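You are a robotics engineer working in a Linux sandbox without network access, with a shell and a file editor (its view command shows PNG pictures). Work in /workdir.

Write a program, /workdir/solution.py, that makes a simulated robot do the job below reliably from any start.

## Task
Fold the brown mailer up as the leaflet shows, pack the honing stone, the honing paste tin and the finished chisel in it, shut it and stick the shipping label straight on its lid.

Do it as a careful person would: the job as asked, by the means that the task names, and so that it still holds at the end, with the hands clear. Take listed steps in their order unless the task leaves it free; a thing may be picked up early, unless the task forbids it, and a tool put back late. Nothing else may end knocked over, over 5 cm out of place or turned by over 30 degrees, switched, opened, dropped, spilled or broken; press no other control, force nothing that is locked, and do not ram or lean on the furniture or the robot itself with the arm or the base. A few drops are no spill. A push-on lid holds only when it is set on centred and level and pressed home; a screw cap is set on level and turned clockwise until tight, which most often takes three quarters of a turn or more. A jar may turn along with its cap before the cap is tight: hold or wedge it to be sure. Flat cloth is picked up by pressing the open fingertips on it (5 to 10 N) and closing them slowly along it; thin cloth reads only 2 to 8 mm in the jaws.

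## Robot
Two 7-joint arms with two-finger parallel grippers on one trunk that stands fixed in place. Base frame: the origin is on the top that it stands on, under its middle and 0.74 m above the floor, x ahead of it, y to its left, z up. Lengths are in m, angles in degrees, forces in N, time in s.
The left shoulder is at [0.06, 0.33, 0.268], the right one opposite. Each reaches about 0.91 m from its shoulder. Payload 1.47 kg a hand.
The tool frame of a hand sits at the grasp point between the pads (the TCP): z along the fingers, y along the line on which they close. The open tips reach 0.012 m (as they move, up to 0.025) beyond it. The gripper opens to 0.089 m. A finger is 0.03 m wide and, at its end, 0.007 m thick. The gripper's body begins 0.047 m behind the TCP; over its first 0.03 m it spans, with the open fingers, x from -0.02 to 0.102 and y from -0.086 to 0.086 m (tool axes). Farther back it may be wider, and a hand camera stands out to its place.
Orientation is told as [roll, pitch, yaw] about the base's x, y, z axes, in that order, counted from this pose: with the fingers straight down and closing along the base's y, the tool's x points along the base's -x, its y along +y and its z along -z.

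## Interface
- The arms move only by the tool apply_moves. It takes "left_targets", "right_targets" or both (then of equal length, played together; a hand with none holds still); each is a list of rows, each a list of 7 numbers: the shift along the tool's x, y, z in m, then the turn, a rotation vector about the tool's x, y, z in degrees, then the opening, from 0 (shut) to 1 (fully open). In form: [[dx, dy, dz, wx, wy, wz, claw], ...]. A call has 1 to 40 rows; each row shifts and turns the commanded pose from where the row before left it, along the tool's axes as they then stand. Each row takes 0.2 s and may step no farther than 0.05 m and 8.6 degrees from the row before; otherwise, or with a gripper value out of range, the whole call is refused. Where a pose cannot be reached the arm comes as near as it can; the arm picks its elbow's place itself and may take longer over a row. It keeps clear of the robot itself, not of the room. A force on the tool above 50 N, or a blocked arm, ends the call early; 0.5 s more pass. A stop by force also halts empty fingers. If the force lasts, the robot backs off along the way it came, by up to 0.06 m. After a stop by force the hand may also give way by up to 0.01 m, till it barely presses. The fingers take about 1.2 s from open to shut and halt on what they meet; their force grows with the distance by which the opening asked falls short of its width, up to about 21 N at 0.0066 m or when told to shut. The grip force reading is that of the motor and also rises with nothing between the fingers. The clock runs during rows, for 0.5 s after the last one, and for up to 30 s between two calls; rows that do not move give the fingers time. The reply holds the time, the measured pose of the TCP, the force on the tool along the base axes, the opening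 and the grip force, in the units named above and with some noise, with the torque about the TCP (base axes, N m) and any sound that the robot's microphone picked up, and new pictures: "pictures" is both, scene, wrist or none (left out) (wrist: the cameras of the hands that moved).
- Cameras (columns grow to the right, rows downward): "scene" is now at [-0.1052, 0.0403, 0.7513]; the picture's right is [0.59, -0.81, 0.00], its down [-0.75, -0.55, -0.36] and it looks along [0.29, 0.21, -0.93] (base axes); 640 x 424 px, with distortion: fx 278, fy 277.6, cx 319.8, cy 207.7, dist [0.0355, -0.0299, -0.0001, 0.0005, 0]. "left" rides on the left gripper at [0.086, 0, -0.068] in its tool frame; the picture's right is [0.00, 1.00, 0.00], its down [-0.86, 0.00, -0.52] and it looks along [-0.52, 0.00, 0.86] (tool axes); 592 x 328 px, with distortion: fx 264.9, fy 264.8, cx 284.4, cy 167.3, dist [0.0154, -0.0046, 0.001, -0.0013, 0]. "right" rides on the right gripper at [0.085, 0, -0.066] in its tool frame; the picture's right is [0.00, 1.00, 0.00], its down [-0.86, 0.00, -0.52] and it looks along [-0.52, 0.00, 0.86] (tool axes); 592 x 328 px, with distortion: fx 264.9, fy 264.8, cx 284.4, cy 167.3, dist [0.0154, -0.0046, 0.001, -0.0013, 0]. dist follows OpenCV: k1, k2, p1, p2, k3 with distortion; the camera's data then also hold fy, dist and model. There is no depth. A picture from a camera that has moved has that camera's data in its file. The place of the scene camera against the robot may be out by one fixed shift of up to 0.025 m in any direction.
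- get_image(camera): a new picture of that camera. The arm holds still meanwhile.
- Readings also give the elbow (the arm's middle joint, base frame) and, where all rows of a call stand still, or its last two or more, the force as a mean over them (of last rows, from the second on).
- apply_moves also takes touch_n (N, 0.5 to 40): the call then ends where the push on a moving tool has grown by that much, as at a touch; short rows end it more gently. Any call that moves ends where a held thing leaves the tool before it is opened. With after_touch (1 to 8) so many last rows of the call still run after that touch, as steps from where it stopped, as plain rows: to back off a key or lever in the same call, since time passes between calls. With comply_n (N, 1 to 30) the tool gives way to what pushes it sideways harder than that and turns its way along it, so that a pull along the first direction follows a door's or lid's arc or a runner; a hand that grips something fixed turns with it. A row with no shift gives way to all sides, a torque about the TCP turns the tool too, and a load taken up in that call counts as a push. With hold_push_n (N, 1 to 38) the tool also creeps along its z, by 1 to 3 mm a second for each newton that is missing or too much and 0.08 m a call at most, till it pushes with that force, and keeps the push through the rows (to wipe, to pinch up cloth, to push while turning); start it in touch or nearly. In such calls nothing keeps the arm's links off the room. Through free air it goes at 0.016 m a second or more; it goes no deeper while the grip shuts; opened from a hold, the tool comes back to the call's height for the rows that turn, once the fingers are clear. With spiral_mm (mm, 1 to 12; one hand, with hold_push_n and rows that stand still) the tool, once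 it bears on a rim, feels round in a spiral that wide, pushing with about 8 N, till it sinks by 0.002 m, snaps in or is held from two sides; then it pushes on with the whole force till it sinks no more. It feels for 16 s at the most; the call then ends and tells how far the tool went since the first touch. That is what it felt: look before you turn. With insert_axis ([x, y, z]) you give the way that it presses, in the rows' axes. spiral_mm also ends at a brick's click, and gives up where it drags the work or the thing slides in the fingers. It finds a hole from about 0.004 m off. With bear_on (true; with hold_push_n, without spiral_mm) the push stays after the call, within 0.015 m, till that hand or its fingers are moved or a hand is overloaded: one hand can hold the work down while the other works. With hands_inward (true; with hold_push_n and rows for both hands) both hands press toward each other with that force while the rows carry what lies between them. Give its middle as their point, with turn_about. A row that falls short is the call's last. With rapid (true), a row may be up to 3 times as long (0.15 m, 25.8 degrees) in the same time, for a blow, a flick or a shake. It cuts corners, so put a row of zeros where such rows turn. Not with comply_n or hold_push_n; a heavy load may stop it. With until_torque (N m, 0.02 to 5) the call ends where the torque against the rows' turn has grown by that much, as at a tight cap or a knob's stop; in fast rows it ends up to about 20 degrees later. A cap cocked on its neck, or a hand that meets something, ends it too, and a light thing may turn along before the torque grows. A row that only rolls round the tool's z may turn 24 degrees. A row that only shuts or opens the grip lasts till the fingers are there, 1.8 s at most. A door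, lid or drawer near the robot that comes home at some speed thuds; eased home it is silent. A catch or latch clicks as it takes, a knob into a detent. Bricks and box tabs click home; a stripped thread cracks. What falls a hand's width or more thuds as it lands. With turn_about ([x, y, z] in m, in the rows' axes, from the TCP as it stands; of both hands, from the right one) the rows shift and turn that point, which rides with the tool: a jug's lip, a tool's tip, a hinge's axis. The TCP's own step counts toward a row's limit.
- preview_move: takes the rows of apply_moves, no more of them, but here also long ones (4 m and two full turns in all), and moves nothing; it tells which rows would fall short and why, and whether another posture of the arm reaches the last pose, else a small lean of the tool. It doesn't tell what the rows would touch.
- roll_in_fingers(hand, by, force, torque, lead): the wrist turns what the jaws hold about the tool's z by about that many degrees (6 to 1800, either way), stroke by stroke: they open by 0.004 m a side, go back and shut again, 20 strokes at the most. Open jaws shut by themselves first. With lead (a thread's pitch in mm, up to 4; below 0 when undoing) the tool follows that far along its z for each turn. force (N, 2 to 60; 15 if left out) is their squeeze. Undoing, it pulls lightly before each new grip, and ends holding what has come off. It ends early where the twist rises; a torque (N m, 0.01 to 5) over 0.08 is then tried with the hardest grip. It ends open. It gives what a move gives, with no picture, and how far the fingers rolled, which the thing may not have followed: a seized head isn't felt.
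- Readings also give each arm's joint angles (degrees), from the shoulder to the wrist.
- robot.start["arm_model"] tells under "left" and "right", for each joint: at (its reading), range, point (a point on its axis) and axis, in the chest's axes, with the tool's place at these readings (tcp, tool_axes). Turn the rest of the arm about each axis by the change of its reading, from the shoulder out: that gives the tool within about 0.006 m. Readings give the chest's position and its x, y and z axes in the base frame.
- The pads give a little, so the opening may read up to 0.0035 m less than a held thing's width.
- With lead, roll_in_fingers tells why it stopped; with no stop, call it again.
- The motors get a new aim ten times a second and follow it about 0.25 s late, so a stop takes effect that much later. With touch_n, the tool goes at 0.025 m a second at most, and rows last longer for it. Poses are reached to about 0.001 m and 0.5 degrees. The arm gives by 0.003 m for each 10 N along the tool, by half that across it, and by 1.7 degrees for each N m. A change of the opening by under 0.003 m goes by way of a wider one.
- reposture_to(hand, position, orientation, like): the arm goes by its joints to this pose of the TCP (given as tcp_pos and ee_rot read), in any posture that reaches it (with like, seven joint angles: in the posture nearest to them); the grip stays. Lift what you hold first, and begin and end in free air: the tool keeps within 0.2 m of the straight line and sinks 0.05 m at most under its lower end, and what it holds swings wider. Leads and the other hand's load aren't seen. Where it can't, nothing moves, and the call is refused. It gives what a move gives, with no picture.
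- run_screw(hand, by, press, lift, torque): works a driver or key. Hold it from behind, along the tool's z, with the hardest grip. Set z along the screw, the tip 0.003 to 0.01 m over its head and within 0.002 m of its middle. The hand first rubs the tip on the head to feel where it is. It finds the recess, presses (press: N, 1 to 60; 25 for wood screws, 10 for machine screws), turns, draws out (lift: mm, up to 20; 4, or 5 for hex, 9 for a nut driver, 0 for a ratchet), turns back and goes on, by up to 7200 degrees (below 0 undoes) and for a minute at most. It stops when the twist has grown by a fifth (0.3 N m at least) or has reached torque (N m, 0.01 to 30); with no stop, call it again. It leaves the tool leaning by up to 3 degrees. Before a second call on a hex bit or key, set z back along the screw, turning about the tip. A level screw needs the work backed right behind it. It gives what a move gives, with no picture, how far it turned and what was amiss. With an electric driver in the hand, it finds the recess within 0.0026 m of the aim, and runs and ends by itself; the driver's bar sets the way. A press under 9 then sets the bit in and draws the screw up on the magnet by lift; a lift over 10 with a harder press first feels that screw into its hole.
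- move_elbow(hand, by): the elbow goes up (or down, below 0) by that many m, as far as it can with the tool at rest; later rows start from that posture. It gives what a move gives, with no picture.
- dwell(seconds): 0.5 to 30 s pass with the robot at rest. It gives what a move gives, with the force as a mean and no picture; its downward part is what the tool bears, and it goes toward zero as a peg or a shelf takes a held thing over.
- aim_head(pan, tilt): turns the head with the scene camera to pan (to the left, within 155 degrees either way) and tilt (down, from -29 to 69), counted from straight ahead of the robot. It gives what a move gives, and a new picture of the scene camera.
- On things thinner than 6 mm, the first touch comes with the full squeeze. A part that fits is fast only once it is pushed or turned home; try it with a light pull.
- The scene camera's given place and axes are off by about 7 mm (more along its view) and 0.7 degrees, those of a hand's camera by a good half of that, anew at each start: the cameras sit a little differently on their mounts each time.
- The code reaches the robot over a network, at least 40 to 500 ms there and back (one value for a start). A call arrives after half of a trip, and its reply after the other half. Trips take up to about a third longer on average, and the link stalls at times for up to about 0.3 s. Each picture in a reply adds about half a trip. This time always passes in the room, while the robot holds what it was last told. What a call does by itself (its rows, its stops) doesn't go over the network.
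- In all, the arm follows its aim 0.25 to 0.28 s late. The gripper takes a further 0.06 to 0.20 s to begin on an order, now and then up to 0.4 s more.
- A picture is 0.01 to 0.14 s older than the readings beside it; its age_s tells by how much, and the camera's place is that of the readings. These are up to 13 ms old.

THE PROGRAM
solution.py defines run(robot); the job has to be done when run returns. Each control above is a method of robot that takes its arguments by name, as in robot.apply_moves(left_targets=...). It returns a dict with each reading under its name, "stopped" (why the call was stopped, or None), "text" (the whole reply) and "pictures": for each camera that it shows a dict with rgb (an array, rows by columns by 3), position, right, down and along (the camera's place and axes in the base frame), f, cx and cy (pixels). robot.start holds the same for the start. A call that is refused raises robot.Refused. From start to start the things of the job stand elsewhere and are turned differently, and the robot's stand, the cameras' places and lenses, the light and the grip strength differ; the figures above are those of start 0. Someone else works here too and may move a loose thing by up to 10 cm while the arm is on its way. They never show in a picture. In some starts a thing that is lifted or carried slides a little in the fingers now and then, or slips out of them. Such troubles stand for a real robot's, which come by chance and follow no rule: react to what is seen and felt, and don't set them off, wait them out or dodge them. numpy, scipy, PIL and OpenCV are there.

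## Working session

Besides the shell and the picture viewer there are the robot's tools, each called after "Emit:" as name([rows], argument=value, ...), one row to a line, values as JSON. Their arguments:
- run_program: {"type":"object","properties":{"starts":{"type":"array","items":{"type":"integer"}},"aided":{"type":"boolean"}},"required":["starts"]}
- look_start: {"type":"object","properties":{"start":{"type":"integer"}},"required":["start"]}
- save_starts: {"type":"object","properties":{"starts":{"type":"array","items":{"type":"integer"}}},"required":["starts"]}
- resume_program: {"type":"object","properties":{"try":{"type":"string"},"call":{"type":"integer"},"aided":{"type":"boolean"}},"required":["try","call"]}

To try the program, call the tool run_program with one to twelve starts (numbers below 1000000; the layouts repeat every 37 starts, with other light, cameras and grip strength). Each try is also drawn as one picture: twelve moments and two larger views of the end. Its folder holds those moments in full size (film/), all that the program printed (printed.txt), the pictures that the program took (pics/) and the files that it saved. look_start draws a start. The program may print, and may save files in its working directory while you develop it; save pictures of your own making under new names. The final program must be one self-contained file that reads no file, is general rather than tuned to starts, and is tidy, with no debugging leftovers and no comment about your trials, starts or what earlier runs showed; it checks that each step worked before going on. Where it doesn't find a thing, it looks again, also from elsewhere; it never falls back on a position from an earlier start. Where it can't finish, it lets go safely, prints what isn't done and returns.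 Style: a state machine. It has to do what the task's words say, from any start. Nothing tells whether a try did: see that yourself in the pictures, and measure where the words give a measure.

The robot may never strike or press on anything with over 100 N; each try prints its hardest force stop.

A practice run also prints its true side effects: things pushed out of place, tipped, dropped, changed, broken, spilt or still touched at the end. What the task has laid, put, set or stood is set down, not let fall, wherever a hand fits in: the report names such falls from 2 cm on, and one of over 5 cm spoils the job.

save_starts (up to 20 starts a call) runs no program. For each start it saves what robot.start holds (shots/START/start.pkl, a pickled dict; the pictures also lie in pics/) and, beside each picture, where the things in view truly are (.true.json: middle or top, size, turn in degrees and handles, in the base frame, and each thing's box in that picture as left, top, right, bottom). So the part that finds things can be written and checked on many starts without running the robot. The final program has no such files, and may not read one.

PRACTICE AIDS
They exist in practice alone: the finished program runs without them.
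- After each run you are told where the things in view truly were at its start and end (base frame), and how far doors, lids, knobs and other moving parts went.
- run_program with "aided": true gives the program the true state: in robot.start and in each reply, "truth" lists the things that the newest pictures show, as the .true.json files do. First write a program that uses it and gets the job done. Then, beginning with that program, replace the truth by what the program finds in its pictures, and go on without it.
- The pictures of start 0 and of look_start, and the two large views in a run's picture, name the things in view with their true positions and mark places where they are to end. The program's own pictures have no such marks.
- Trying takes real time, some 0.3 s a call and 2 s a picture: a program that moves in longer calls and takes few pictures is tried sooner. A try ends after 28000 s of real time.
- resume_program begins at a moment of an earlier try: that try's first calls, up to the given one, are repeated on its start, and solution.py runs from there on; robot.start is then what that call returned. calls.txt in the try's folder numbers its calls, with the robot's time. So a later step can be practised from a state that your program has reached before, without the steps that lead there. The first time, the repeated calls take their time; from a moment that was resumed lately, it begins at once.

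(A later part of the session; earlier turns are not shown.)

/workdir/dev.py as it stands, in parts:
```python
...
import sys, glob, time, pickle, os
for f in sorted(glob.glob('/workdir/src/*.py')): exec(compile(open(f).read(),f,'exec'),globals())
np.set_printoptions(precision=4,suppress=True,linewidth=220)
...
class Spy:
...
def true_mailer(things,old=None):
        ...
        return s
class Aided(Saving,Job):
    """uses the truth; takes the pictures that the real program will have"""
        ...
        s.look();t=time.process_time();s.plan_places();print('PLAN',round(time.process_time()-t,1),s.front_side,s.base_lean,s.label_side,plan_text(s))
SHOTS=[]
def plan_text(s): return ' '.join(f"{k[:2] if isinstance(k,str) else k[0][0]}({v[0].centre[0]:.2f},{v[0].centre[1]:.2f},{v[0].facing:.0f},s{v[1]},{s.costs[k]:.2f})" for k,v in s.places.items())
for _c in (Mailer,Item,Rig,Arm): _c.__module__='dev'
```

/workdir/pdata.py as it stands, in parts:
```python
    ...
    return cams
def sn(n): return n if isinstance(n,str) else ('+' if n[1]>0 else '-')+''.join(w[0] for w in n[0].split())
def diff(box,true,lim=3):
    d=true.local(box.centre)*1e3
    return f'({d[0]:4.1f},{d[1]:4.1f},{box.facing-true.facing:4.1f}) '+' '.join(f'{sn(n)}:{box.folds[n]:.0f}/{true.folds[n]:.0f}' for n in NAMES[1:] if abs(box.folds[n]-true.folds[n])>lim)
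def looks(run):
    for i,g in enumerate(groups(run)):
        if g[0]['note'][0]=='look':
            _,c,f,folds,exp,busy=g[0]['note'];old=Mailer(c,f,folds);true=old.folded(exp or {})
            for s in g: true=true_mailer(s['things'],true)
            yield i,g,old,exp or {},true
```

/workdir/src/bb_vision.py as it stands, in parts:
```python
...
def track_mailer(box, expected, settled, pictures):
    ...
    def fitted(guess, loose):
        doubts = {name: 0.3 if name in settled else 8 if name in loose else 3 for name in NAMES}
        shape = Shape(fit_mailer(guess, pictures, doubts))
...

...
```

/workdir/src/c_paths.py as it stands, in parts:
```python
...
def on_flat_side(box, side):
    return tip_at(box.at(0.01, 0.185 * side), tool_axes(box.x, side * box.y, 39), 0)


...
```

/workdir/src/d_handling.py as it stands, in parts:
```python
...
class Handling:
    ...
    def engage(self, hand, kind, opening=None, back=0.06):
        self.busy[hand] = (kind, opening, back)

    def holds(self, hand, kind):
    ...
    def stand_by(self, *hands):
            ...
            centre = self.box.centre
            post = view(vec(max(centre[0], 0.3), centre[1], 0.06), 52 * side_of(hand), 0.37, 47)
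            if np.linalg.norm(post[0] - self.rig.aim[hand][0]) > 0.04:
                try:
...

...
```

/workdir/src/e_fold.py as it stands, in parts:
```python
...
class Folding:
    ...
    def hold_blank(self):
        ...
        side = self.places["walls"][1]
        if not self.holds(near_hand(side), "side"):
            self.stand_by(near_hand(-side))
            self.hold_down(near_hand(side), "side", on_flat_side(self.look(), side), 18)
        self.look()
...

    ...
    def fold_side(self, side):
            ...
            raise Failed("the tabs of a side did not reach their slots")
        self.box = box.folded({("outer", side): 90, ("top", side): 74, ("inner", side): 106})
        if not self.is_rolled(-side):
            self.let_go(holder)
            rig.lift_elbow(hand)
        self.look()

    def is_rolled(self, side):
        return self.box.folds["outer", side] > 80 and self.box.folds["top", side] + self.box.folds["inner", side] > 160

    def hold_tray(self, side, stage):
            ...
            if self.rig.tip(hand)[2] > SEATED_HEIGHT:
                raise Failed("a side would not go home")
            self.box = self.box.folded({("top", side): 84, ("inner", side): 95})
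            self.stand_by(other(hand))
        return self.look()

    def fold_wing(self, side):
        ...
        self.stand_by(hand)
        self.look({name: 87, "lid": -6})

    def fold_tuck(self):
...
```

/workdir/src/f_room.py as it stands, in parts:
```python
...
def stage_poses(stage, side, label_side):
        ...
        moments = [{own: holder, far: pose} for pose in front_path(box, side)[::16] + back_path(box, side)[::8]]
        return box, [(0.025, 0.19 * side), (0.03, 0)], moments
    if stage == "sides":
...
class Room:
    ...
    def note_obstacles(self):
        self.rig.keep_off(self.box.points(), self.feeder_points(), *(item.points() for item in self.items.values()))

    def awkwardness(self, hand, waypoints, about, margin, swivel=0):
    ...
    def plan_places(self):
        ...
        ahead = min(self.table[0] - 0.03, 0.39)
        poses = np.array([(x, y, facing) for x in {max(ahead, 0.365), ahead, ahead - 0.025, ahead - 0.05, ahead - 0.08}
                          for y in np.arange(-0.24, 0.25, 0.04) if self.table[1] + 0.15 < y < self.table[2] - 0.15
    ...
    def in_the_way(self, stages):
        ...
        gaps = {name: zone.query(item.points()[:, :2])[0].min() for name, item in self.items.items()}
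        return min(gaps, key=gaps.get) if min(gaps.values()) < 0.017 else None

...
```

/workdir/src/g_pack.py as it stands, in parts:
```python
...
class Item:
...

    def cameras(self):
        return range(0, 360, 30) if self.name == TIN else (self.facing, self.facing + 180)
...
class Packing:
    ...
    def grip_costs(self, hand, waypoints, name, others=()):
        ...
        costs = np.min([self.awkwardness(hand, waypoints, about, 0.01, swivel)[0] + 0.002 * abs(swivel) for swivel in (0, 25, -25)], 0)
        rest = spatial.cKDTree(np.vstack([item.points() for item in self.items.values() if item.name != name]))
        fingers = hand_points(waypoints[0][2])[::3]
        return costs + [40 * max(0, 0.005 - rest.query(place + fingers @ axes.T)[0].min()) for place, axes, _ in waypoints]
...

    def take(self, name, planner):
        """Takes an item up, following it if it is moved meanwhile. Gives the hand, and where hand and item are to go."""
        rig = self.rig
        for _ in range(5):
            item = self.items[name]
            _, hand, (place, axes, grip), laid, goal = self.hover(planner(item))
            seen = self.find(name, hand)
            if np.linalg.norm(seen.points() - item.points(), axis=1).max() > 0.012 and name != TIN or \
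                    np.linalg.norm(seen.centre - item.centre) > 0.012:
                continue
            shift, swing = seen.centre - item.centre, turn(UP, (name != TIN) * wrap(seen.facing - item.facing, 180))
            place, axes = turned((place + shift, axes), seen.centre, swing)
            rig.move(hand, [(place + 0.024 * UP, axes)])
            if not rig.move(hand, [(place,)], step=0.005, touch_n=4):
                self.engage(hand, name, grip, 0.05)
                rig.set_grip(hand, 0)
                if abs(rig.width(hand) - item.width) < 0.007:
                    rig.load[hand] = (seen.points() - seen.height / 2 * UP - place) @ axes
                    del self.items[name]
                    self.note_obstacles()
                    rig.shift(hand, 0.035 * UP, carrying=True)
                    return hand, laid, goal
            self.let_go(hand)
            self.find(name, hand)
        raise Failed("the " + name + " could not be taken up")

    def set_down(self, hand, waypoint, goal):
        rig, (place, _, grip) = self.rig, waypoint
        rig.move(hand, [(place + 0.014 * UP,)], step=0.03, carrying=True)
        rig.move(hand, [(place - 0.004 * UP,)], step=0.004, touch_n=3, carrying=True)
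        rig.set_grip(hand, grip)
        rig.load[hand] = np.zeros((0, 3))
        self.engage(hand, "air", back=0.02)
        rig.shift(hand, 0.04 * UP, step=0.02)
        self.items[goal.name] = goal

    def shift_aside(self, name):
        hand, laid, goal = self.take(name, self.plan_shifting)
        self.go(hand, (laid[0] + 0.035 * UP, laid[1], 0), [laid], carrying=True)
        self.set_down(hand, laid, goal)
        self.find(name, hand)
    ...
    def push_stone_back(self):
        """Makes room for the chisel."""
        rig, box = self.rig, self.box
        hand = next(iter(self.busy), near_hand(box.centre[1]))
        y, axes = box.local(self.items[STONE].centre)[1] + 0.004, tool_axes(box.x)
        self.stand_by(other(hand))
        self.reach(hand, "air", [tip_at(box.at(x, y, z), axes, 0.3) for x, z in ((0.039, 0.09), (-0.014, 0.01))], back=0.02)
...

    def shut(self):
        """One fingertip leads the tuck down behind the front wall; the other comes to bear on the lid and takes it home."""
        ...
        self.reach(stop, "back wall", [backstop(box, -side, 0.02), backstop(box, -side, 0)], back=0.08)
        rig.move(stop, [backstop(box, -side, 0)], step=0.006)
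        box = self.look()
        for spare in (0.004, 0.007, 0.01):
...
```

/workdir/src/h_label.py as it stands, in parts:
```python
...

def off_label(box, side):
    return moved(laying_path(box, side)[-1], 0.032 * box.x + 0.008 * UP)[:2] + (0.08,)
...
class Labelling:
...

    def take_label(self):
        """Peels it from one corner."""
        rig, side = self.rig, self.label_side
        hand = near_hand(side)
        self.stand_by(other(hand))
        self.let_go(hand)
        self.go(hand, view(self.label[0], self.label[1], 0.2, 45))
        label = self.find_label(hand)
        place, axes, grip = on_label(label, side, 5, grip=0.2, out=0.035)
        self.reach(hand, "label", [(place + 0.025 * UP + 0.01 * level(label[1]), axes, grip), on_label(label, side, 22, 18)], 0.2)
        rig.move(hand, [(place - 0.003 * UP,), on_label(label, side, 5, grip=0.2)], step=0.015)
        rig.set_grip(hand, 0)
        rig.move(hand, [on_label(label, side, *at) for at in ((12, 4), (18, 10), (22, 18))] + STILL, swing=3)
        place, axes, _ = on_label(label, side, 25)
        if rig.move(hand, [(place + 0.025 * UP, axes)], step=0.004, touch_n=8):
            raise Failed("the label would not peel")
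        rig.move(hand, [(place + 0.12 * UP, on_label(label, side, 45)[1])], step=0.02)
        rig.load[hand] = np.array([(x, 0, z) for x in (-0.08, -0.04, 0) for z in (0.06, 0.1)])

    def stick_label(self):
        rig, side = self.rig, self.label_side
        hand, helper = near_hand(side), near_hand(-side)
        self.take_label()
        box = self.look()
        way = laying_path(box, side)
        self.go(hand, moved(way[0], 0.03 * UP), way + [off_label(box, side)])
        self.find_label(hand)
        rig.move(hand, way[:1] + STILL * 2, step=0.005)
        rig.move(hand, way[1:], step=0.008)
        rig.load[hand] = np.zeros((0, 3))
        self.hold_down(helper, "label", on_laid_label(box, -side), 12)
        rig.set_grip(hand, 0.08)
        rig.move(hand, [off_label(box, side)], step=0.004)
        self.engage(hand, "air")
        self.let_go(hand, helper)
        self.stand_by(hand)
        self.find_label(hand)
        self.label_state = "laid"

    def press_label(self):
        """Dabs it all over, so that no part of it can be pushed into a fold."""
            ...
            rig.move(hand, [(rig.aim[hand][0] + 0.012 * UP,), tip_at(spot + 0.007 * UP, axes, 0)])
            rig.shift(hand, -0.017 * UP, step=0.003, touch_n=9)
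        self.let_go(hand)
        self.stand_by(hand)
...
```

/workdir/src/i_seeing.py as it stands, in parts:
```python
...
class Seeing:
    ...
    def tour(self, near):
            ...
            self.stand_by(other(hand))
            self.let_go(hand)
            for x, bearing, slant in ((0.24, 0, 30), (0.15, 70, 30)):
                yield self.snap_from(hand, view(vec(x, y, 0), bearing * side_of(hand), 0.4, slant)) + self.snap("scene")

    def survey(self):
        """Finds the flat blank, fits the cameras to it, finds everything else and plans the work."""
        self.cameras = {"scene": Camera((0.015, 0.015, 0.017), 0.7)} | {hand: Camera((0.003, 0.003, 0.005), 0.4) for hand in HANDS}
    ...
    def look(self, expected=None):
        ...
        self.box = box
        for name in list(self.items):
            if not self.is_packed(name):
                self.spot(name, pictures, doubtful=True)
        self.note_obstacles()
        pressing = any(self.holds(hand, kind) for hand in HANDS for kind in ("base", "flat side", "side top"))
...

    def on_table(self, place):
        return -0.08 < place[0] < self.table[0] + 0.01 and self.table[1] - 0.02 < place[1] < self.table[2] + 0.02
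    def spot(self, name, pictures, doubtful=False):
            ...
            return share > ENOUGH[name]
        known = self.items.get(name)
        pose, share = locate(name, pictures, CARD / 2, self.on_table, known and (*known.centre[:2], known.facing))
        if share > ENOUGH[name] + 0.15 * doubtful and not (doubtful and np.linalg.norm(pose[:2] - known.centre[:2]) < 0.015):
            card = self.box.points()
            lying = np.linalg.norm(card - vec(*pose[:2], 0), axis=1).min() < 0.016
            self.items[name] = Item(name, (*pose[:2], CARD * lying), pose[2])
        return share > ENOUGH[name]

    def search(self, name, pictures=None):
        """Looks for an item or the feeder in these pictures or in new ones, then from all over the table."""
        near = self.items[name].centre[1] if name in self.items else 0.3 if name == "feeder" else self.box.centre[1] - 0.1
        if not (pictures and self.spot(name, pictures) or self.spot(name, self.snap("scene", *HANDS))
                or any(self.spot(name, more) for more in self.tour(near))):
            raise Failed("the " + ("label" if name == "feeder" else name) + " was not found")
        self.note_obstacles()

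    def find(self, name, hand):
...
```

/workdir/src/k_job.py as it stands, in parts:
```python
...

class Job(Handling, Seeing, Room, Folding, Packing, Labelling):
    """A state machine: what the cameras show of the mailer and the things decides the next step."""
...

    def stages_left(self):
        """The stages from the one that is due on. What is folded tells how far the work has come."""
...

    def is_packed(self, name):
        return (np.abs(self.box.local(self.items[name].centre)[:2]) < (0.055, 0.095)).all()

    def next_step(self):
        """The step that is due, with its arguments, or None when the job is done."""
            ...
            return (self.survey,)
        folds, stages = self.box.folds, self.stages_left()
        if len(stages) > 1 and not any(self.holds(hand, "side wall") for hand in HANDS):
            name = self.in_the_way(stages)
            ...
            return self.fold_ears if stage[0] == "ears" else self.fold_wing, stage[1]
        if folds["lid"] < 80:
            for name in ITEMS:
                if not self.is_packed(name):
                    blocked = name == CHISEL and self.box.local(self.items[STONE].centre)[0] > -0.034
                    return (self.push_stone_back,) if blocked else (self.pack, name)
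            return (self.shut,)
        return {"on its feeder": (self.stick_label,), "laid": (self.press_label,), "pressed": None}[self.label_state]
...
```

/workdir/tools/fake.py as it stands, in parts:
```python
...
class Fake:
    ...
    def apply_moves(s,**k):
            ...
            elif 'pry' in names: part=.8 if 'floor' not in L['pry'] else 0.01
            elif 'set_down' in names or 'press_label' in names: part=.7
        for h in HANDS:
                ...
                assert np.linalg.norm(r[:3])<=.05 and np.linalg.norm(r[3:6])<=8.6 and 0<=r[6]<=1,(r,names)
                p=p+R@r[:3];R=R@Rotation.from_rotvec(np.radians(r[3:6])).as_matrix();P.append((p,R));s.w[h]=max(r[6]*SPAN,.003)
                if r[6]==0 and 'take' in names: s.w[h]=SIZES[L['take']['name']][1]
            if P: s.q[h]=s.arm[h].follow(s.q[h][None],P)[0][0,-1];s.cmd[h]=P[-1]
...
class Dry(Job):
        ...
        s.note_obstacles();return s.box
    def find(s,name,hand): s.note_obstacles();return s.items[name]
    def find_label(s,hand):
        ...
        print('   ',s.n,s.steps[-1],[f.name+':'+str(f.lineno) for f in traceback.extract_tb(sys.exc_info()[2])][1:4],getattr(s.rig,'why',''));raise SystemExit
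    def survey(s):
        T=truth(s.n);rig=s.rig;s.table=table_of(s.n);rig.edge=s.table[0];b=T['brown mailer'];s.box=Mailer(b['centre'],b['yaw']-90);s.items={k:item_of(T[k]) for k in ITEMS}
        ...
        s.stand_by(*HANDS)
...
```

```bash
cd /workdir; python - <<'E'
import sys;sys.path.insert(0,'/workdir')
from tools.sub import sub
def between(f,a,b,new):
    s=open(f).read();i=s.index(a);j=s.index(b,i) if b else len(s);open(f,'w').write(s[:i]+new+s[j:])
sub('src/bb_vision.py','0.3 if name in settled else','2 if name in settled else')
# seeing
sub('src/i_seeing.py','''        for name in list(self.items):
            if not self.is_packed(name):
                self.spot(name, pictures, doubtful=True)
''','''        for name in [*self.items, *self.packed] * (box.folds["lid"] < 30):
            self.spot(name, pictures, doubtful=True)
''')
between('src/i_seeing.py','        known = self.items.get(name)','    def search','''        known = self.items.get(name)
        pose, share = locate(name, pictures, CARD / 2, self.on_table, known and (*known.centre[:2], known.facing))
        if share < ENOUGH[name] + 0.15 * doubtful:
            return False
        centre = vec(*pose[:2], 0)
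        item = Item(name, centre + CARD * UP * (np.linalg.norm(self.box.points() - centre, axis=1).min() < 0.016), pose[2])
        if all(self.is_rolled(side) for side in SIDES) and (np.abs(self.box.local(centre)[:2]) < (0.055, 0.095)).all():
            if not doubtful:
                self.packed[name] = self.box.local(centre)
                self.items.pop(name, None)
        elif not (doubtful and known and np.linalg.norm(item.centre - known.centre) < 0.015):
            self.items[name] = item
            self.packed.pop(name, None)
        return True

''')
# handling
sub('src/d_handling.py','''        self.busy[hand] = (kind, opening, back)
''','''        self.busy.pop(hand, None)
        self.busy[hand] = (kind, opening, back)
''')
sub('src/d_handling.py','''            post = view(vec(max(centre[0], 0.3), centre[1], 0.06), 52 * side_of(hand), 0.37, 47)
''','''            post = view(vec(max(centre[0], 0.3) - 0.02, centre[1], 0.1), 52 * side_of(hand), 0.39, 52)
''')
sub('src/d_handling.py','''            self.let_go(hand)
            centre = self.box.centre
''','''            self.let_go(hand)
            if not self.places:
                self.go(hand, parked(hand))
                continue
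            centre = self.box.centre
''')
sub('src/f_room.py','''        self.rig.keep_off(self.box.points(), self.feeder_points(), *(item.points() for item in self.items.values()))
''','''        if self.places:
            self.rig.keep_off(self.box.points(), self.feeder_points(), *(item.points() for item in self.items.values()))
        else:
            self.rig.keep_off([(x, y, 0.09) for x in np.arange(0, 0.5, 0.04) for y in np.arange(-0.8, 0.8, 0.04)])
''')
sub('src/f_room.py','''        return min(gaps, key=gaps.get) if min(gaps.values()) < 0.017 else None''','''        return min(gaps, key=gaps.get) if min(gaps.values(), default=1) < 0.017 else None''')
# folding
sub('src/e_fold.py','''        if not self.holds(near_hand(side), "side"):
            self.stand_by(near_hand(-side))
            self.hold_down(near_hand(side), "side", ''','''        if not self.holds(near_hand(side), "flat side"):
            self.stand_by(near_hand(-side))
            self.hold_down(near_hand(side), "flat side", ''')
sub('src/e_fold.py','''        self.box = box.folded({("outer", side): 90, ("top", side): 74, ("inner", side): 106})
        if not self.is_rolled(-side):
            self.let_go(holder)
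''','''        self.settle({("outer", side): 90, ("top", side): 74, ("inner", side): 106, ("front ear", side): 90, ("back ear", side): 90,
                     "front": 89, "back": 84})
        if not self.is_rolled(-side):
            self.let_go(holder)
''')
sub('src/e_fold.py','''    def is_rolled(self, side):''','''    def settle(self, folds):
        """Notes folds that are known to be made and that stay as they are."""
        self.settled |= folds
        self.box = self.box.folded(folds)

    def is_rolled(self, side):''')
sub('src/e_fold.py','''                raise Failed("a side would not go home")
            self.box = self.box.folded({("top", side): 84, ("inner", side): 95})
''','''                for kind in ("outer", "top", "inner"):
                    self.settled.pop((kind, side), None)
                raise Failed("a side would not go home")
            self.settle({("outer", side): 90, ("top", side): 84, ("inner", side): 95})
''')
sub('src/e_fold.py','''        self.look({name: 87, "lid": -6})
''','''        if self.look({name: 87, "lid": -6}).folds[name] >= WING_SET:
            self.settle({name: 87})
''')
# packing
sub('src/g_pack.py','''    def cameras(self):''','''    def swing_to(self, moved_item):
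        """The turn that tells this item from itself after a small move."""
        return 0.0 if self.name == TIN else wrap(moved_item.facing - self.facing, 180 if self.name == STONE else 360)

    def cameras(self):''')
sub('src/g_pack.py','''        rest = spatial.cKDTree(np.vstack([item.points() for item in self.items.values() if item.name != name]))
''','''        rest = spatial.cKDTree(np.vstack([TRUNK] + [item.points() for item in self.items.values() if item.name != name]))
''')
between('src/g_pack.py','    def take(self, name, planner):','    def shut(self):','''    def take(self, name, planner):
        """Takes an item up, following it if it is moved meanwhile. Gives the hand, and where hand and item are to go."""
        rig = self.rig
        for _ in range(6):
            item = self.items[name]
            _, hand, (place, axes, grip), laid, goal = self.hover(planner(item))
            if not self.find(name, hand):
                continue
            seen = self.items[name]
            if np.linalg.norm(seen.centre - item.centre) > 0.015 or abs(item.swing_to(seen)) > 12:
                continue
            place, axes = turned((place + seen.centre - item.centre, axes), seen.centre, turn(UP, item.swing_to(seen)))
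            rig.move(hand, [(place + 0.024 * UP, axes)])
            if not rig.move(hand, [(place,)], step=0.005, touch_n=4):
                self.engage(hand, "air", grip, 0.05)
                rig.set_grip(hand, 0)
                if 0.012 < rig.width(hand) < item.width + 0.007:
                    self.engage(hand, name, grip, 0.05)
                    rig.load[hand] = (seen.points() - seen.height / 2 * UP - place) @ axes
                    self.taken = (place, axes, grip), self.items.pop(name)
                    self.note_obstacles()
                    rig.shift(hand, 0.035 * UP, carrying=True)
                    return hand, laid, goal
            self.let_go(hand)
            self.find(name, hand)
        raise Failed("the " + name + " could not be taken up")

    def lower(self, hand, height):
        """Lowers what a hand carries toward that height of the TCP. Tells how far above it something stopped it."""
        rig = self.rig
        for _ in range(2):
            left = rig.aim[hand][0][2] - height
            if left > 0.004:
                rig.shift(hand, -(left + 0.004) * UP, step=0.005, touch_n=4, carrying=True)
        return rig.pose(hand)[0][2] - height

    def set_down(self, hand, waypoint, goal):
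        """From right above: sets the item down at goal, allowing for how it has slid in the fingers."""
        rig, (place, axes, grip), ((taken_at, taken_axes, _), item) = self.rig, waypoint, self.taken
        shift, _, seen = self.slip(item.name, hand, (item.centre - taken_at) @ taken_axes, taken_axes.T @ turn(UP, item.facing), self.snap(hand))
        if seen and abs(shift[0]) > 0.004:
            rig.shift(hand, -(axes @ shift) * vec(1, 1, 0), carrying=True)
        above = rig.aim[hand]
        if self.lower(hand, place[2]) > 0.025:
            rig.move(hand, [above], carrying=True)
            raise Failed("the " + item.name + " met something on its way down")
        rig.set_grip(hand, grip)
        rig.load[hand] = np.zeros((0, 3))
        self.engage(hand, "air", back=0.02)
        self.items[goal.name] = goal
        rig.shift(hand, 0.04 * UP, step=0.02)

    def put_back(self, hand):
        """Sets what a hand still carries down where it came from, or else right below."""
        waypoint, item = self.taken
        if self.rig.width(hand) > 0.01:
            try:
                self.go(hand, (waypoint[0] + 0.035 * UP, waypoint[1], 0), [waypoint], carrying=True)
                self.set_down(hand, waypoint, item)
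            except Failed:
                if self.rig.width(hand) > 0.01 and self.holds(hand, item.name):
                    self.lower(hand, waypoint[0][2])

    def shift_aside(self, name):
        hand, laid, goal = self.take(name, self.plan_shifting)
        self.go(hand, (laid[0] + 0.035 * UP, laid[1], 0), [laid], carrying=True)
        self.set_down(hand, laid, goal)
        self.find(name, hand)

    def pack(self, name):
        rig = self.rig
        self.bring("finish")
        self.stand_by(*self.busy)
        try:
            hand, (place, axes, grip), goal = self.take(name, self.plan_packing)
        except NoWay:
            return self.shift_aside(name)
        forward = (0.04 - BERTHS[name][0]) * self.box.x
        self.go(hand, (place + forward + 0.085 * UP, axes, 0), [(place,)], carrying=True)
        rig.move(hand, [(place + 0.08 * UP,)], step=0.03, carrying=True)
        self.set_down(hand, (place, axes, grip), goal)
        rig.move(hand, [(place + forward + 0.08 * UP,)])
        self.find(name, hand)
        return self.look()

    def push_stone_back(self):
        """Makes room for the chisel."""
        rig, box = self.rig, self.box
        hand = next(iter(self.busy), near_hand(box.centre[1]))
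        y, axes = self.packed[STONE][1] + 0.004, tool_axes(box.x)
        self.stand_by(other(hand))
        self.reach(hand, "air", [tip_at(box.at(x, y, z), axes, 0.3) for x, z in ((0.039, 0.09), (-0.014, 0.01))], back=0.02)
        rig.move(hand, [tip_at(box.at(0.039, y, 0.03), axes, 0.3)])
        rig.move(hand, [tip_at(box.at(x, y, 0.01), axes, 0.3) for x in (0.039, -0.014)], step=0.012)
        rig.move(hand, [tip_at(box.at(x, y, z), axes, 0.3) for x, z in ((-0.005, 0.012), (0.035, 0.09))])
        self.find(STONE, hand)

''')
sub('src/g_pack.py','''        rig.move(stop, [backstop(box, -side, 0)], step=0.006)
''','''        self.engage(hand, "tuck")
        rig.move(stop, [backstop(box, -side, 0)], step=0.006)
''')
sub('src/g_pack.py','''            item = self.items[name]
            _, hand, (place, axes, grip), laid, goal = self.hover(planner(item))
            if not self.find(name, hand):
                continue
''','''            if name not in self.items:
                break
            item = self.items[name]
            _, hand, (place, axes, grip), laid, goal = self.hover(planner(item))
            if not self.find(name, hand) or name not in self.items:
                continue
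''')
# label
sub('src/h_label.py','''def off_label(box, side):''','''def regripped(waypoint, shift, swing):
    """That waypoint for a hand in which the label has slid by shift and turned by swing."""
    axes = waypoint[1] @ turn(EY, -swing)
    return waypoint[0] - axes @ shift, axes, waypoint[2]


def off_label(box, side):''')
between('src/h_label.py','    def take_label(self):','    def press_label(self):','''    def take_label(self):
        """Peels it from one corner."""
        rig, side = self.rig, self.label_side
        hand = near_hand(side)
        self.stand_by(other(hand))
        self.let_go(hand)
        before = self.feeder
        self.go(hand, view(before[0], before[1], 0.2, 45))
        if not self.find("feeder", hand) or np.linalg.norm(self.feeder[0] - before[0]) > 0.03:
            raise Failed("the label was not where it had been")
        label = self.feeder
        place, axes, grip = on_label(label, side, 5, grip=0.2, out=0.035)
        self.reach(hand, "label", [(place + 0.025 * UP + 0.01 * level(label[1]), axes, grip), on_label(label, side, 22, 18)], 0.2)
        if rig.move(hand, [(place - 0.003 * UP,), on_label(label, side, 5, grip=0.2)], step=0.005, touch_n=7):
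            raise Failed("a finger met the feeder")
        rig.set_grip(hand, 0)
        rig.move(hand, [on_label(label, side, *at) for at in ((12, 4), (18, 10), (22, 18))] + STILL, swing=3)
        place, axes, _ = on_label(label, side, 25)
        if rig.move(hand, [(place + 0.025 * UP, axes)], step=0.004, touch_n=8):
            rig.move(hand, [on_label(label, side, 5)], step=0.01)
            raise Failed("the label would not peel")
        del self.busy[hand]
        self.label_state = "in hand"
        rig.move(hand, [(place + 0.12 * UP, on_label(label, side, 45)[1])], step=0.02)
        rig.load[hand] = np.array([(x, 0, z) for x in (-0.08, -0.04, 0) for z in (0.06, 0.1)])

    def lay_label(self):
        rig, side = self.rig, self.label_side
        hand, helper = near_hand(side), near_hand(-side)
        self.stand_by(helper)
        box = self.look()
        way = laying_path(box, side) + [off_label(box, side)]
        self.go(hand, moved(way[0], 0.03 * UP), way)
        shift, swing, seen = self.slip("label", hand, vec(-CORNER, 0, tip_reach(0) + BITE + BEND), turn(EX, 90), self.snap("scene", helper))
        if seen and (np.linalg.norm(shift) > 0.004 or abs(swing) > 3):
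            way = [regripped(pose, shift, swing) for pose in way]
        rig.check(hand, way)
        self.engage(hand, "label", 0.08, 0.04)
        self.label_state = "laid"
        rig.move(hand, way[:1] + STILL * 2, step=0.005)
        rig.move(hand, way[1:-1], step=0.008)
        rig.load[hand] = np.zeros((0, 3))
        try:
            self.hold_down(helper, "label", on_laid_label(box, -side), 12)
        except NoWay:
            pass
        rig.set_grip(hand, 0.08)
        rig.move(hand, way[-1:], step=0.004)
        self.engage(hand, "air")
        self.let_go(hand, helper)

''')
sub('src/h_label.py','''        rig, box = self.rig, self.box
        hand = near_hand(-self.label_side)
        self.stand_by(other(hand))
''','''        rig, hand = self.rig, near_hand(-self.label_side)
        self.stand_by(other(hand), hand)
        box = self.look()
        if not self.spot_laid_label():
            self.label_state = "on its feeder"
            raise Failed("the label is not on the lid")
''')
sub('src/h_label.py','''        self.let_go(hand)
        self.stand_by(hand)
        self.label_state = "pressed"
        self.find_label(hand)
        self.look()''','''        self.stand_by(hand)
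        self.look()
        if not self.spot_laid_label():
            raise Failed("the label did not stay on the lid")
        self.label_state = "pressed"''')
sub('src/h_label.py','''            rig.shift(hand, -0.017 * UP, step=0.003, touch_n=9)
''','''            rig.shift(hand, -0.017 * UP, step=0.003, touch_n=9)
''')
between('src/k_job.py','class Job','    def stages_left','''MOST_TRIES = 4                      # at any one step


class Job(Handling, Seeing, Room, Folding, Packing, Labelling):
    """A state machine: what is seen and felt of the mailer and the things decides the next step."""

    def __init__(self, robot):
        self.rig = Rig(robot)
        self.box = self.label = self.feeder = self.taken = None
        self.table = vec(0.5, -0.8, 0.8)    # its front edge, right end and left end
        self.items, self.packed = {}, {}    # things on the table; places of those in the tray
        self.busy, self.cameras, self.places, self.settled, self.tries, self.costs = {}, {}, {}, {}, {}, {}
        self.label_state = "on its feeder"

    def begin(self, name):
        pass

''')
between('src/k_job.py','    def is_packed','    def next_step','')
sub('src/k_job.py','''        folds, stages = self.box.folds, self.stages_left()
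''','''        for name in ITEMS:
            if name not in self.items and name not in self.packed:
                return self.search, name
        folds, stages = self.box.folds, self.stages_left()
''')
between('src/k_job.py','        if folds["lid"] < 80:\n            for',None,'''        if folds["lid"] < 80 and self.label_state != "in hand":
            for name in ITEMS:
                if name not in self.packed:
                    blocked = name == CHISEL and self.packed[STONE][0] > -0.034 and self.tries.get(("push_stone_back",), 0) < 2
                    return (self.push_stone_back,) if blocked else (self.pack, name)
            return (self.shut,)
        step = {"on its feeder": self.take_label, "in hand": self.lay_label, "laid": self.press_label}.get(self.label_state)
        return step and (step,)

    def run(self):
        while step := self.next_step():
            name = (step[0].__name__, *step[1:])
            self.tries[name] = self.tries.get(name, 0) + 1
            if self.tries[name] > MOST_TRIES:
                print("gave up at the step:", *name)
                break
            self.begin(name)
            if not self.attempt(*step):
                self.recover()
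        self.free_hands()
        for part in self.undone():
            print("not done:", part)

    def attempt(self, action, *arguments):
        try:
            action(*arguments)
        except (Failed, self.rig.robot.Refused) as trouble:
            print("trouble:", trouble)
            for hand in HANDS:
                self.rig.resync(hand)
            return False
        return True

    def free_hands(self):
        """Each hand lets go, the one that holds the work last, and gets out of the way."""
        for hand in list(reversed(self.busy)):
            if self.busy[hand][0] in ITEMS:
                self.attempt(self.put_back, hand)
            self.attempt(self.let_go, hand)
        for hand in [hand for hand in HANDS if not self.attempt(self.stand_by, hand)]:
            self.attempt(self.stand_by, hand)

    def recover(self):
        self.free_hands()
        if self.places and not self.attempt(self.look):
            self.attempt(self.search_mailer)

    def undone(self):
        """What the task asks for and is not so."""
        if not self.places:
            return ["everything"]
        left = ["folding the mailer up"] * (len(self.stages_left()) > 1)
        left += ["packing the " + name for name in ITEMS if name not in self.packed]
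        left += ["shutting the lid"] * (self.box.folds["lid"] < 80)
        if self.label_state != "pressed":
            return left + ["sticking the label on"]
        return left + ["getting the label straight"] * (abs(wrap(self.label[1] - self.box.facing)) > 8)


def run(robot):
    Job(robot).run()
''')
sub('src/i_seeing.py','''    def on_table(self, place):''','''    def search_mailer(self):
        """Looks for a mailer that is not where it was, all over the table."""
        pictures = self.snap("scene", *HANDS)
        for more in self.tour(self.box.centre[1]):
            pictures = pictures[:3] + more
            pose = best_pose(*template(self.box, pictures[0].eye - self.box.centre),
                             [(picture, picture.evidence("card")) for picture in pictures], (0.28, 0, 0), (0.2, 0.5, 60), 0.04)[0]
            box, support = track_mailer(self.box.moved(pose[:2], pose[2]), {}, self.settled, pictures)
            if support > 0.1:
                self.box = box
                return
        raise Failed("the mailer was not found")

    def on_table(self, place):''')
between('dev.py','class Aided','SHOTS=[]','''def sn(n): return n if isinstance(n,str) else ('+' if n[1]>0 else '-')+''.join(w[0] for w in n[0].split())
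def diff(box,true,lim=3):
    d=true.local(box.centre)*1e3
    return f'({d[0]:4.1f},{d[1]:4.1f},{box.facing-true.facing:4.1f}) '+' '.join(f'{sn(n)}:{box.folds[n]:.0f}/{true.folds[n]:.0f}' for n in NAMES[1:] if abs(box.folds[n]-true.folds[n])>lim)
class Checked(Saving,Job):
    """the real program; logs how far what it sees is from the truth, if there is any"""
    note=('survey',);things=()
    def snap(s,*names):
        P=[];s.things=[];s.group=getattr(s,'group',0)+1
        for c in names:
            P+=Job.snap(s,c);th=s.rig.reply.get('truth') or [];s.things+=th
            SHOTS.append((s.rig.robot.n,c,{k:v for k,v in s.rig.reply.items() if k not in('pictures','truth','text')},th,s.note,s.group))
        pickle.dump(SHOTS,open('shots.pkl','wb'));return P
    def look(s,expected=None):
        s.note=('look',s.box.centre,s.box.facing,s.box.folds,expected,dict(s.busy),dict(s.settled));t=time.process_time()
        try: return Job.look(s,expected)
        finally:
            print('LOOK',s.group,f'{time.process_time()-t:.1f}s',diff(s.box,true_mailer(s.things,s.box),4) if s.things else np.r_[s.box.centre[:2],s.box.facing],{sn(n):round(s.box.folds[n]) for n in expected or {}});s.note=('other',)
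    def spot(s,name,pictures,doubtful=False):
        old=s.items.get(name);ok=Job.spot(s,name,pictures,doubtful);t={t['name']:t for t in s.things}.get('shipping label' if name=='feeder' else name)
        if not doubtful or s.items.get(name) is not old:
            c,f=s.feeder if name=='feeder' and ok else (s.items[name].centre,s.items[name].facing) if name in s.items else (s.box.at(*s.packed[name]),0) if name in s.packed else (vec(0,0,0),0)
            print('SPOT',s.group,name,ok,'doubtful'*doubtful,'packed'*(name in s.packed),c.round(3),round(f),t and ('err',((c-t['centre'])*1e3).round(0),round(wrap(f-t['yaw']+90*(name=='feeder'),180)),t['tilt']))
        return ok
    def slip(s,name,hand,place,rotation,pictures):
        r=Job.slip(s,name,hand,place,rotation,pictures);t={t['name']:t for t in s.things}.get('shipping label' if name=='label' else name);p,R=s.rig.pose(hand)
        print('SLIP',s.group,name,(r[0]*1e3).round(1),round(r[1],1),r[2],t and ('true',(((t['centre']-p)@R-place-(name!='label')*rotation@vec(0,0,t['size'][2]/2))*1e3).round(1),t['tilt'],t['yaw']));return r
    def spot_laid_label(s):
        ok=Job.spot_laid_label(s);t={t['name']:t for t in s.things}.get('shipping label')
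        print('LABEL',ok,(s.box.local(s.label[0])*1e3).round(0),round(s.label[1]-s.box.facing,1),t and ('true',(s.box.local(vec(*t['centre']))*1e3).round(0),round(t['yaw']-90-s.box.facing),t['tilt'],t['foot_top_z']));return ok
    def plan_places(s):
        pickle.dump({k:c.__dict__ for k,c in s.cameras.items()},open('cams.pkl','wb'));print('TABLE',s.table,diff(s.box,true_mailer(s.things,s.box)) if s.things else '')
        pickle.dump((s.box.centre,s.box.facing,s.table,s.feeder,{k:(v.centre,v.facing) for k,v in s.items.items()}),open('layout.pkl','wb'))
        t=time.process_time();Job.plan_places(s);print('PLAN',round(time.process_time()-t,1),s.front_side,s.base_lean,s.label_side,plan_text(s))
    def attempt(s,action,*a):
        def act(*a):
            try: action(*a)
            except Failed:
                import traceback;print('WHERE',[f'{f.name}:{f.lineno}' for f in traceback.extract_tb(sys.exc_info()[2])][1:],getattr(s.rig,'why',''));s.rig.why='';raise
        return Job.attempt(s,act,*a)
    def run(s):
        try: Job.run(s)
        finally:
            L=open('log.txt').read().split('\\n');sys.__stdout__.write(f"calls {s.rig.robot.n} cpu {time.process_time():.0f} "+' | '.join(l[:70] for l in L if l.startswith(('trouble','not done','gave up')))[:400]+'\\n')
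''')
sub('dev.py','(Mailer,Item,Rig,Arm)','(Mailer,Item,Rig,Arm,Camera)')
E
cat > solution.py <<'E'
import sys; sys.path.insert(0,'/workdir')
from dev import *
def run(robot):
    log(); Checked(Spy(robot)).run()
E
python -m pyflakes --version 2>/dev/null; cat src/*.py > /tmp/all.py; python -m pyflakes /tmp/all.py; python -c "
import sys;sys.path.insert(0,'/workdir')
from dev import *
for side in SIDES:
    p,R,_=on_label((vec(0,0,0),0),side,0);print((vec(0,0,0)-p)@R, vec(-CORNER, 0, tip_reach(0) + BITE + BEND))
"
```

```text
[-0.042   0.0008  0.0593] [-0.042   0.      0.0593]
[-0.042  -0.0008  0.0593] [-0.042   0.      0.0593]
python3.13: No module named pyflakes
```

```bash
cd /workdir; python - <<'E'
import sys;sys.path.insert(0,'/workdir')
from tools.sub import sub
def between(f,a,b,new):
    s=open(f).read();i=s.index(a);j=s.index(b,i) if b else len(s);open(f,'w').write(s[:i]+new+s[j:])
between('tools/fake.py','    def find(s,name,hand)','    def survey','''    def snap(s,*n): return []
    def slip(s,*a): return vec(0,0,0),0,True
    def find(s,name,hand):
        if name in s.packed: s.packed[name]=vec(-.043,-.04,0)
        if name in s.items and s.is_rolled(1) and (np.abs(s.box.local(s.items[name].centre)[:2])<(.055,.095)).all(): s.packed[name]=s.box.local(s.items.pop(name).centre)
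        s.note_obstacles();return True
    def spot_laid_label(s): s.label=(s.box.at(*LABEL_SPOT,LID_TOP),s.box.facing);return True
    def attempt(s,action,*a):
        try: action(*a);return True
        except Failed as e: print('   ',s.n,s.steps[-1],e,[f.name+':'+str(f.lineno) for f in traceback.extract_tb(sys.exc_info()[2])][1:4],getattr(s.rig,'why',''));raise SystemExit
''')
sub('tools/fake.py',"elif 'set_down' in names or 'press_label' in names: part=.7","elif 'press_label' in names: part=.7\n            elif 'set_down' in names: part=.93")
sub('tools/fake.py',"s.w[h]=max(r[6]*SPAN,.003)\n","s.w[h]=max(r[6]*SPAN,.003)\n")
sub('src/f_room.py','for x in {max(ahead, 0.365), ahead, ahead - 0.025, ahead - 0.05, ahead - 0.08}','for x in {max(ahead, 0.365), min(ahead + 0.015, 0.39), ahead, ahead - 0.025, ahead - 0.05, ahead - 0.08}')
sub('src/f_room.py','return box, [(0.025, 0.19 * side), (0.03, 0)], moments','return box, [(0.018, 0.19 * side), (0.018, 0)], moments')
sub('src/c_paths.py','box.at(0.01, 0.185 * side)','box.at(0.003, 0.185 * side)')
E
time python tools/fake.py 0 19 2>&1 | cut -c1-400
```

```text
0 36s 1 0 1 li(0.35,0.16,20,s1,0.08) wa(0.35,0.16,0,s-1,0.04) e(0.38,0.16,0,s1,0.03) e(0.38,0.16,0,s-1,0.00) si(0.38,0.16,0,s1,0.00) w(0.38,0.16,-10,s1,0.17) w(0.35,0.16,0,s-1,0.17) tu(0.35,0.16,0,s1,0.00) fi(0.35,0.16,0,s1,0.00)
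view 19 left -25
19 41s -1 8 1 li(0.36,-0.16,-10,s-1,0.16) wa(0.34,-0.16,0,s1,0.16) e(0.32,-0.20,-10,s1,0.05) e(0.32,-0.12,10,s-1,0.10) si(0.32,-0.12,0,s-1,0.03) w(0.32,-0.16,-10,s1,0.26) w(0.30,-0.24,20,s-1,0.23) tu(0.30,-0.16,0,s-1,0.20) fi(0.30,-0.08,0,s-1,0.22)
19 Traceback (most recent call last):
  File "/workdir/tools/fake.py", line 87, in one
    try: j.run();print('    ok',n,f'{f.t:.0f}s robot, {time.process_time()-t:.0f}s cpu, swings',getattr(f,'swings',0),[x[1][-5:] for x in j.steps if x[0]=='shift_aside'],flush=True)
         ~~~~~^^
  File "/workdir/src/k_job.py", line 78, in run
    for part in self.undone():
                ~~~~~~~~~~~^^
  File "/workdir/src/k_job.py", line 114, in undone
    return left + ["getting the label straight"] * (abs(wrap(self.label[1] - self.box.facing)) > 8)
                  ~~~~~~~~~~~~~~~~~~~~~~~~~~~~~~~^~~~~~~~~~~~~~~~~~~~~~~~~~~~~~~~~~~~~~~~~~~~~~~~~~
TypeError: can't multiply sequence by non-int of type 'numpy.bool'

0 Traceback (most recent call last):
  File "/workdir/tools/fake.py", line 87, in one
    try: j.run();print('    ok',n,f'{f.t:.0f}s robot, {time.process_time()-t:.0f}s cpu, swings',getattr(f,'swings',0),[x[1][-5:] for x in j.steps if x[0]=='shift_aside'],flush=True)
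         ~~~~~^^
  File "/workdir/src/k_job.py", line 78, in run
    for part in self.undone():
                ~~~~~~~~~~~^^
  File "/workdir/src/k_job.py", line 114, in undone
    return left + ["getting the label straight"] * (abs(wrap(self.label[1] - self.box.facing)) > 8)
                  ~~~~~~~~~~~~~~~~~~~~~~~~~~~~~~~^~~~~~~~~~~~~~~~~~~~~~~~~~~~~~~~~~~~~~~~~~~~~~~~~~
TypeError: can't multiply sequence by non-int of type 'numpy.bool'

real	1m32.564s
user	2m51.539s
sys	0m3.763s
```

```bash
cd /workdir; python - <<'E'
import sys;sys.path.insert(0,'/workdir')
from tools.sub import sub
def between(f,a,b,new):
    s=open(f).read();i=s.index(a);j=s.index(b,i) if b else len(s);open(f,'w').write(s[:i]+new+s[j:])
between('src/k_job.py','        left = ["folding','\n\ndef run(robot)','''        done = {"folding the mailer up": len(self.stages_left()) == 1}
        done |= {"packing the " + name: name in self.packed for name in ITEMS}
        done |= {"shutting the lid": self.box.folds["lid"] >= 80, "sticking the label on": self.label_state == "pressed",
                 "getting the label straight": self.label_state != "pressed" or abs(self.label[1] - self.box.facing) < 8}
        return [part for part in done if not done[part]]
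''')
sub('src/i_seeing.py','''        for name in [*self.items, *self.packed] * (box.folds["lid"] < 30):
            self.spot(name, pictures, doubtful=True)
''','''        if box.folds["lid"] < 30:
            for name in [*self.items, *self.packed]:
                self.spot(name, pictures, doubtful=True)
''')
E
grep -n '\] \* (' src/*.py
```

```text
src/ac_rig.py:76:            plan += plan[-1:] * (length - len(plan))
src/b_mailer.py:82:            points = points[points[:, 1] * (axes[:, 1] @ finger) > 0]
src/bb_vision.py:136:            out, count = unit((b - a)[::-1] * (1, -1)), round(np.linalg.norm(b - a) / RIM_STEP)
src/bb_vision.py:189:        normal = along[:, ::-1] * (1, -1)
src/e_fold.py:181:        rig.move(hand, [(way[-1][0] + (shut[0] - way[-1][0]) * part, None, way[-1][2] * (1 - part))
src/i_seeing.py:135:            swing = turn(EY, values[2]) @ turn(EX, values[3] * (name == "label"))
```

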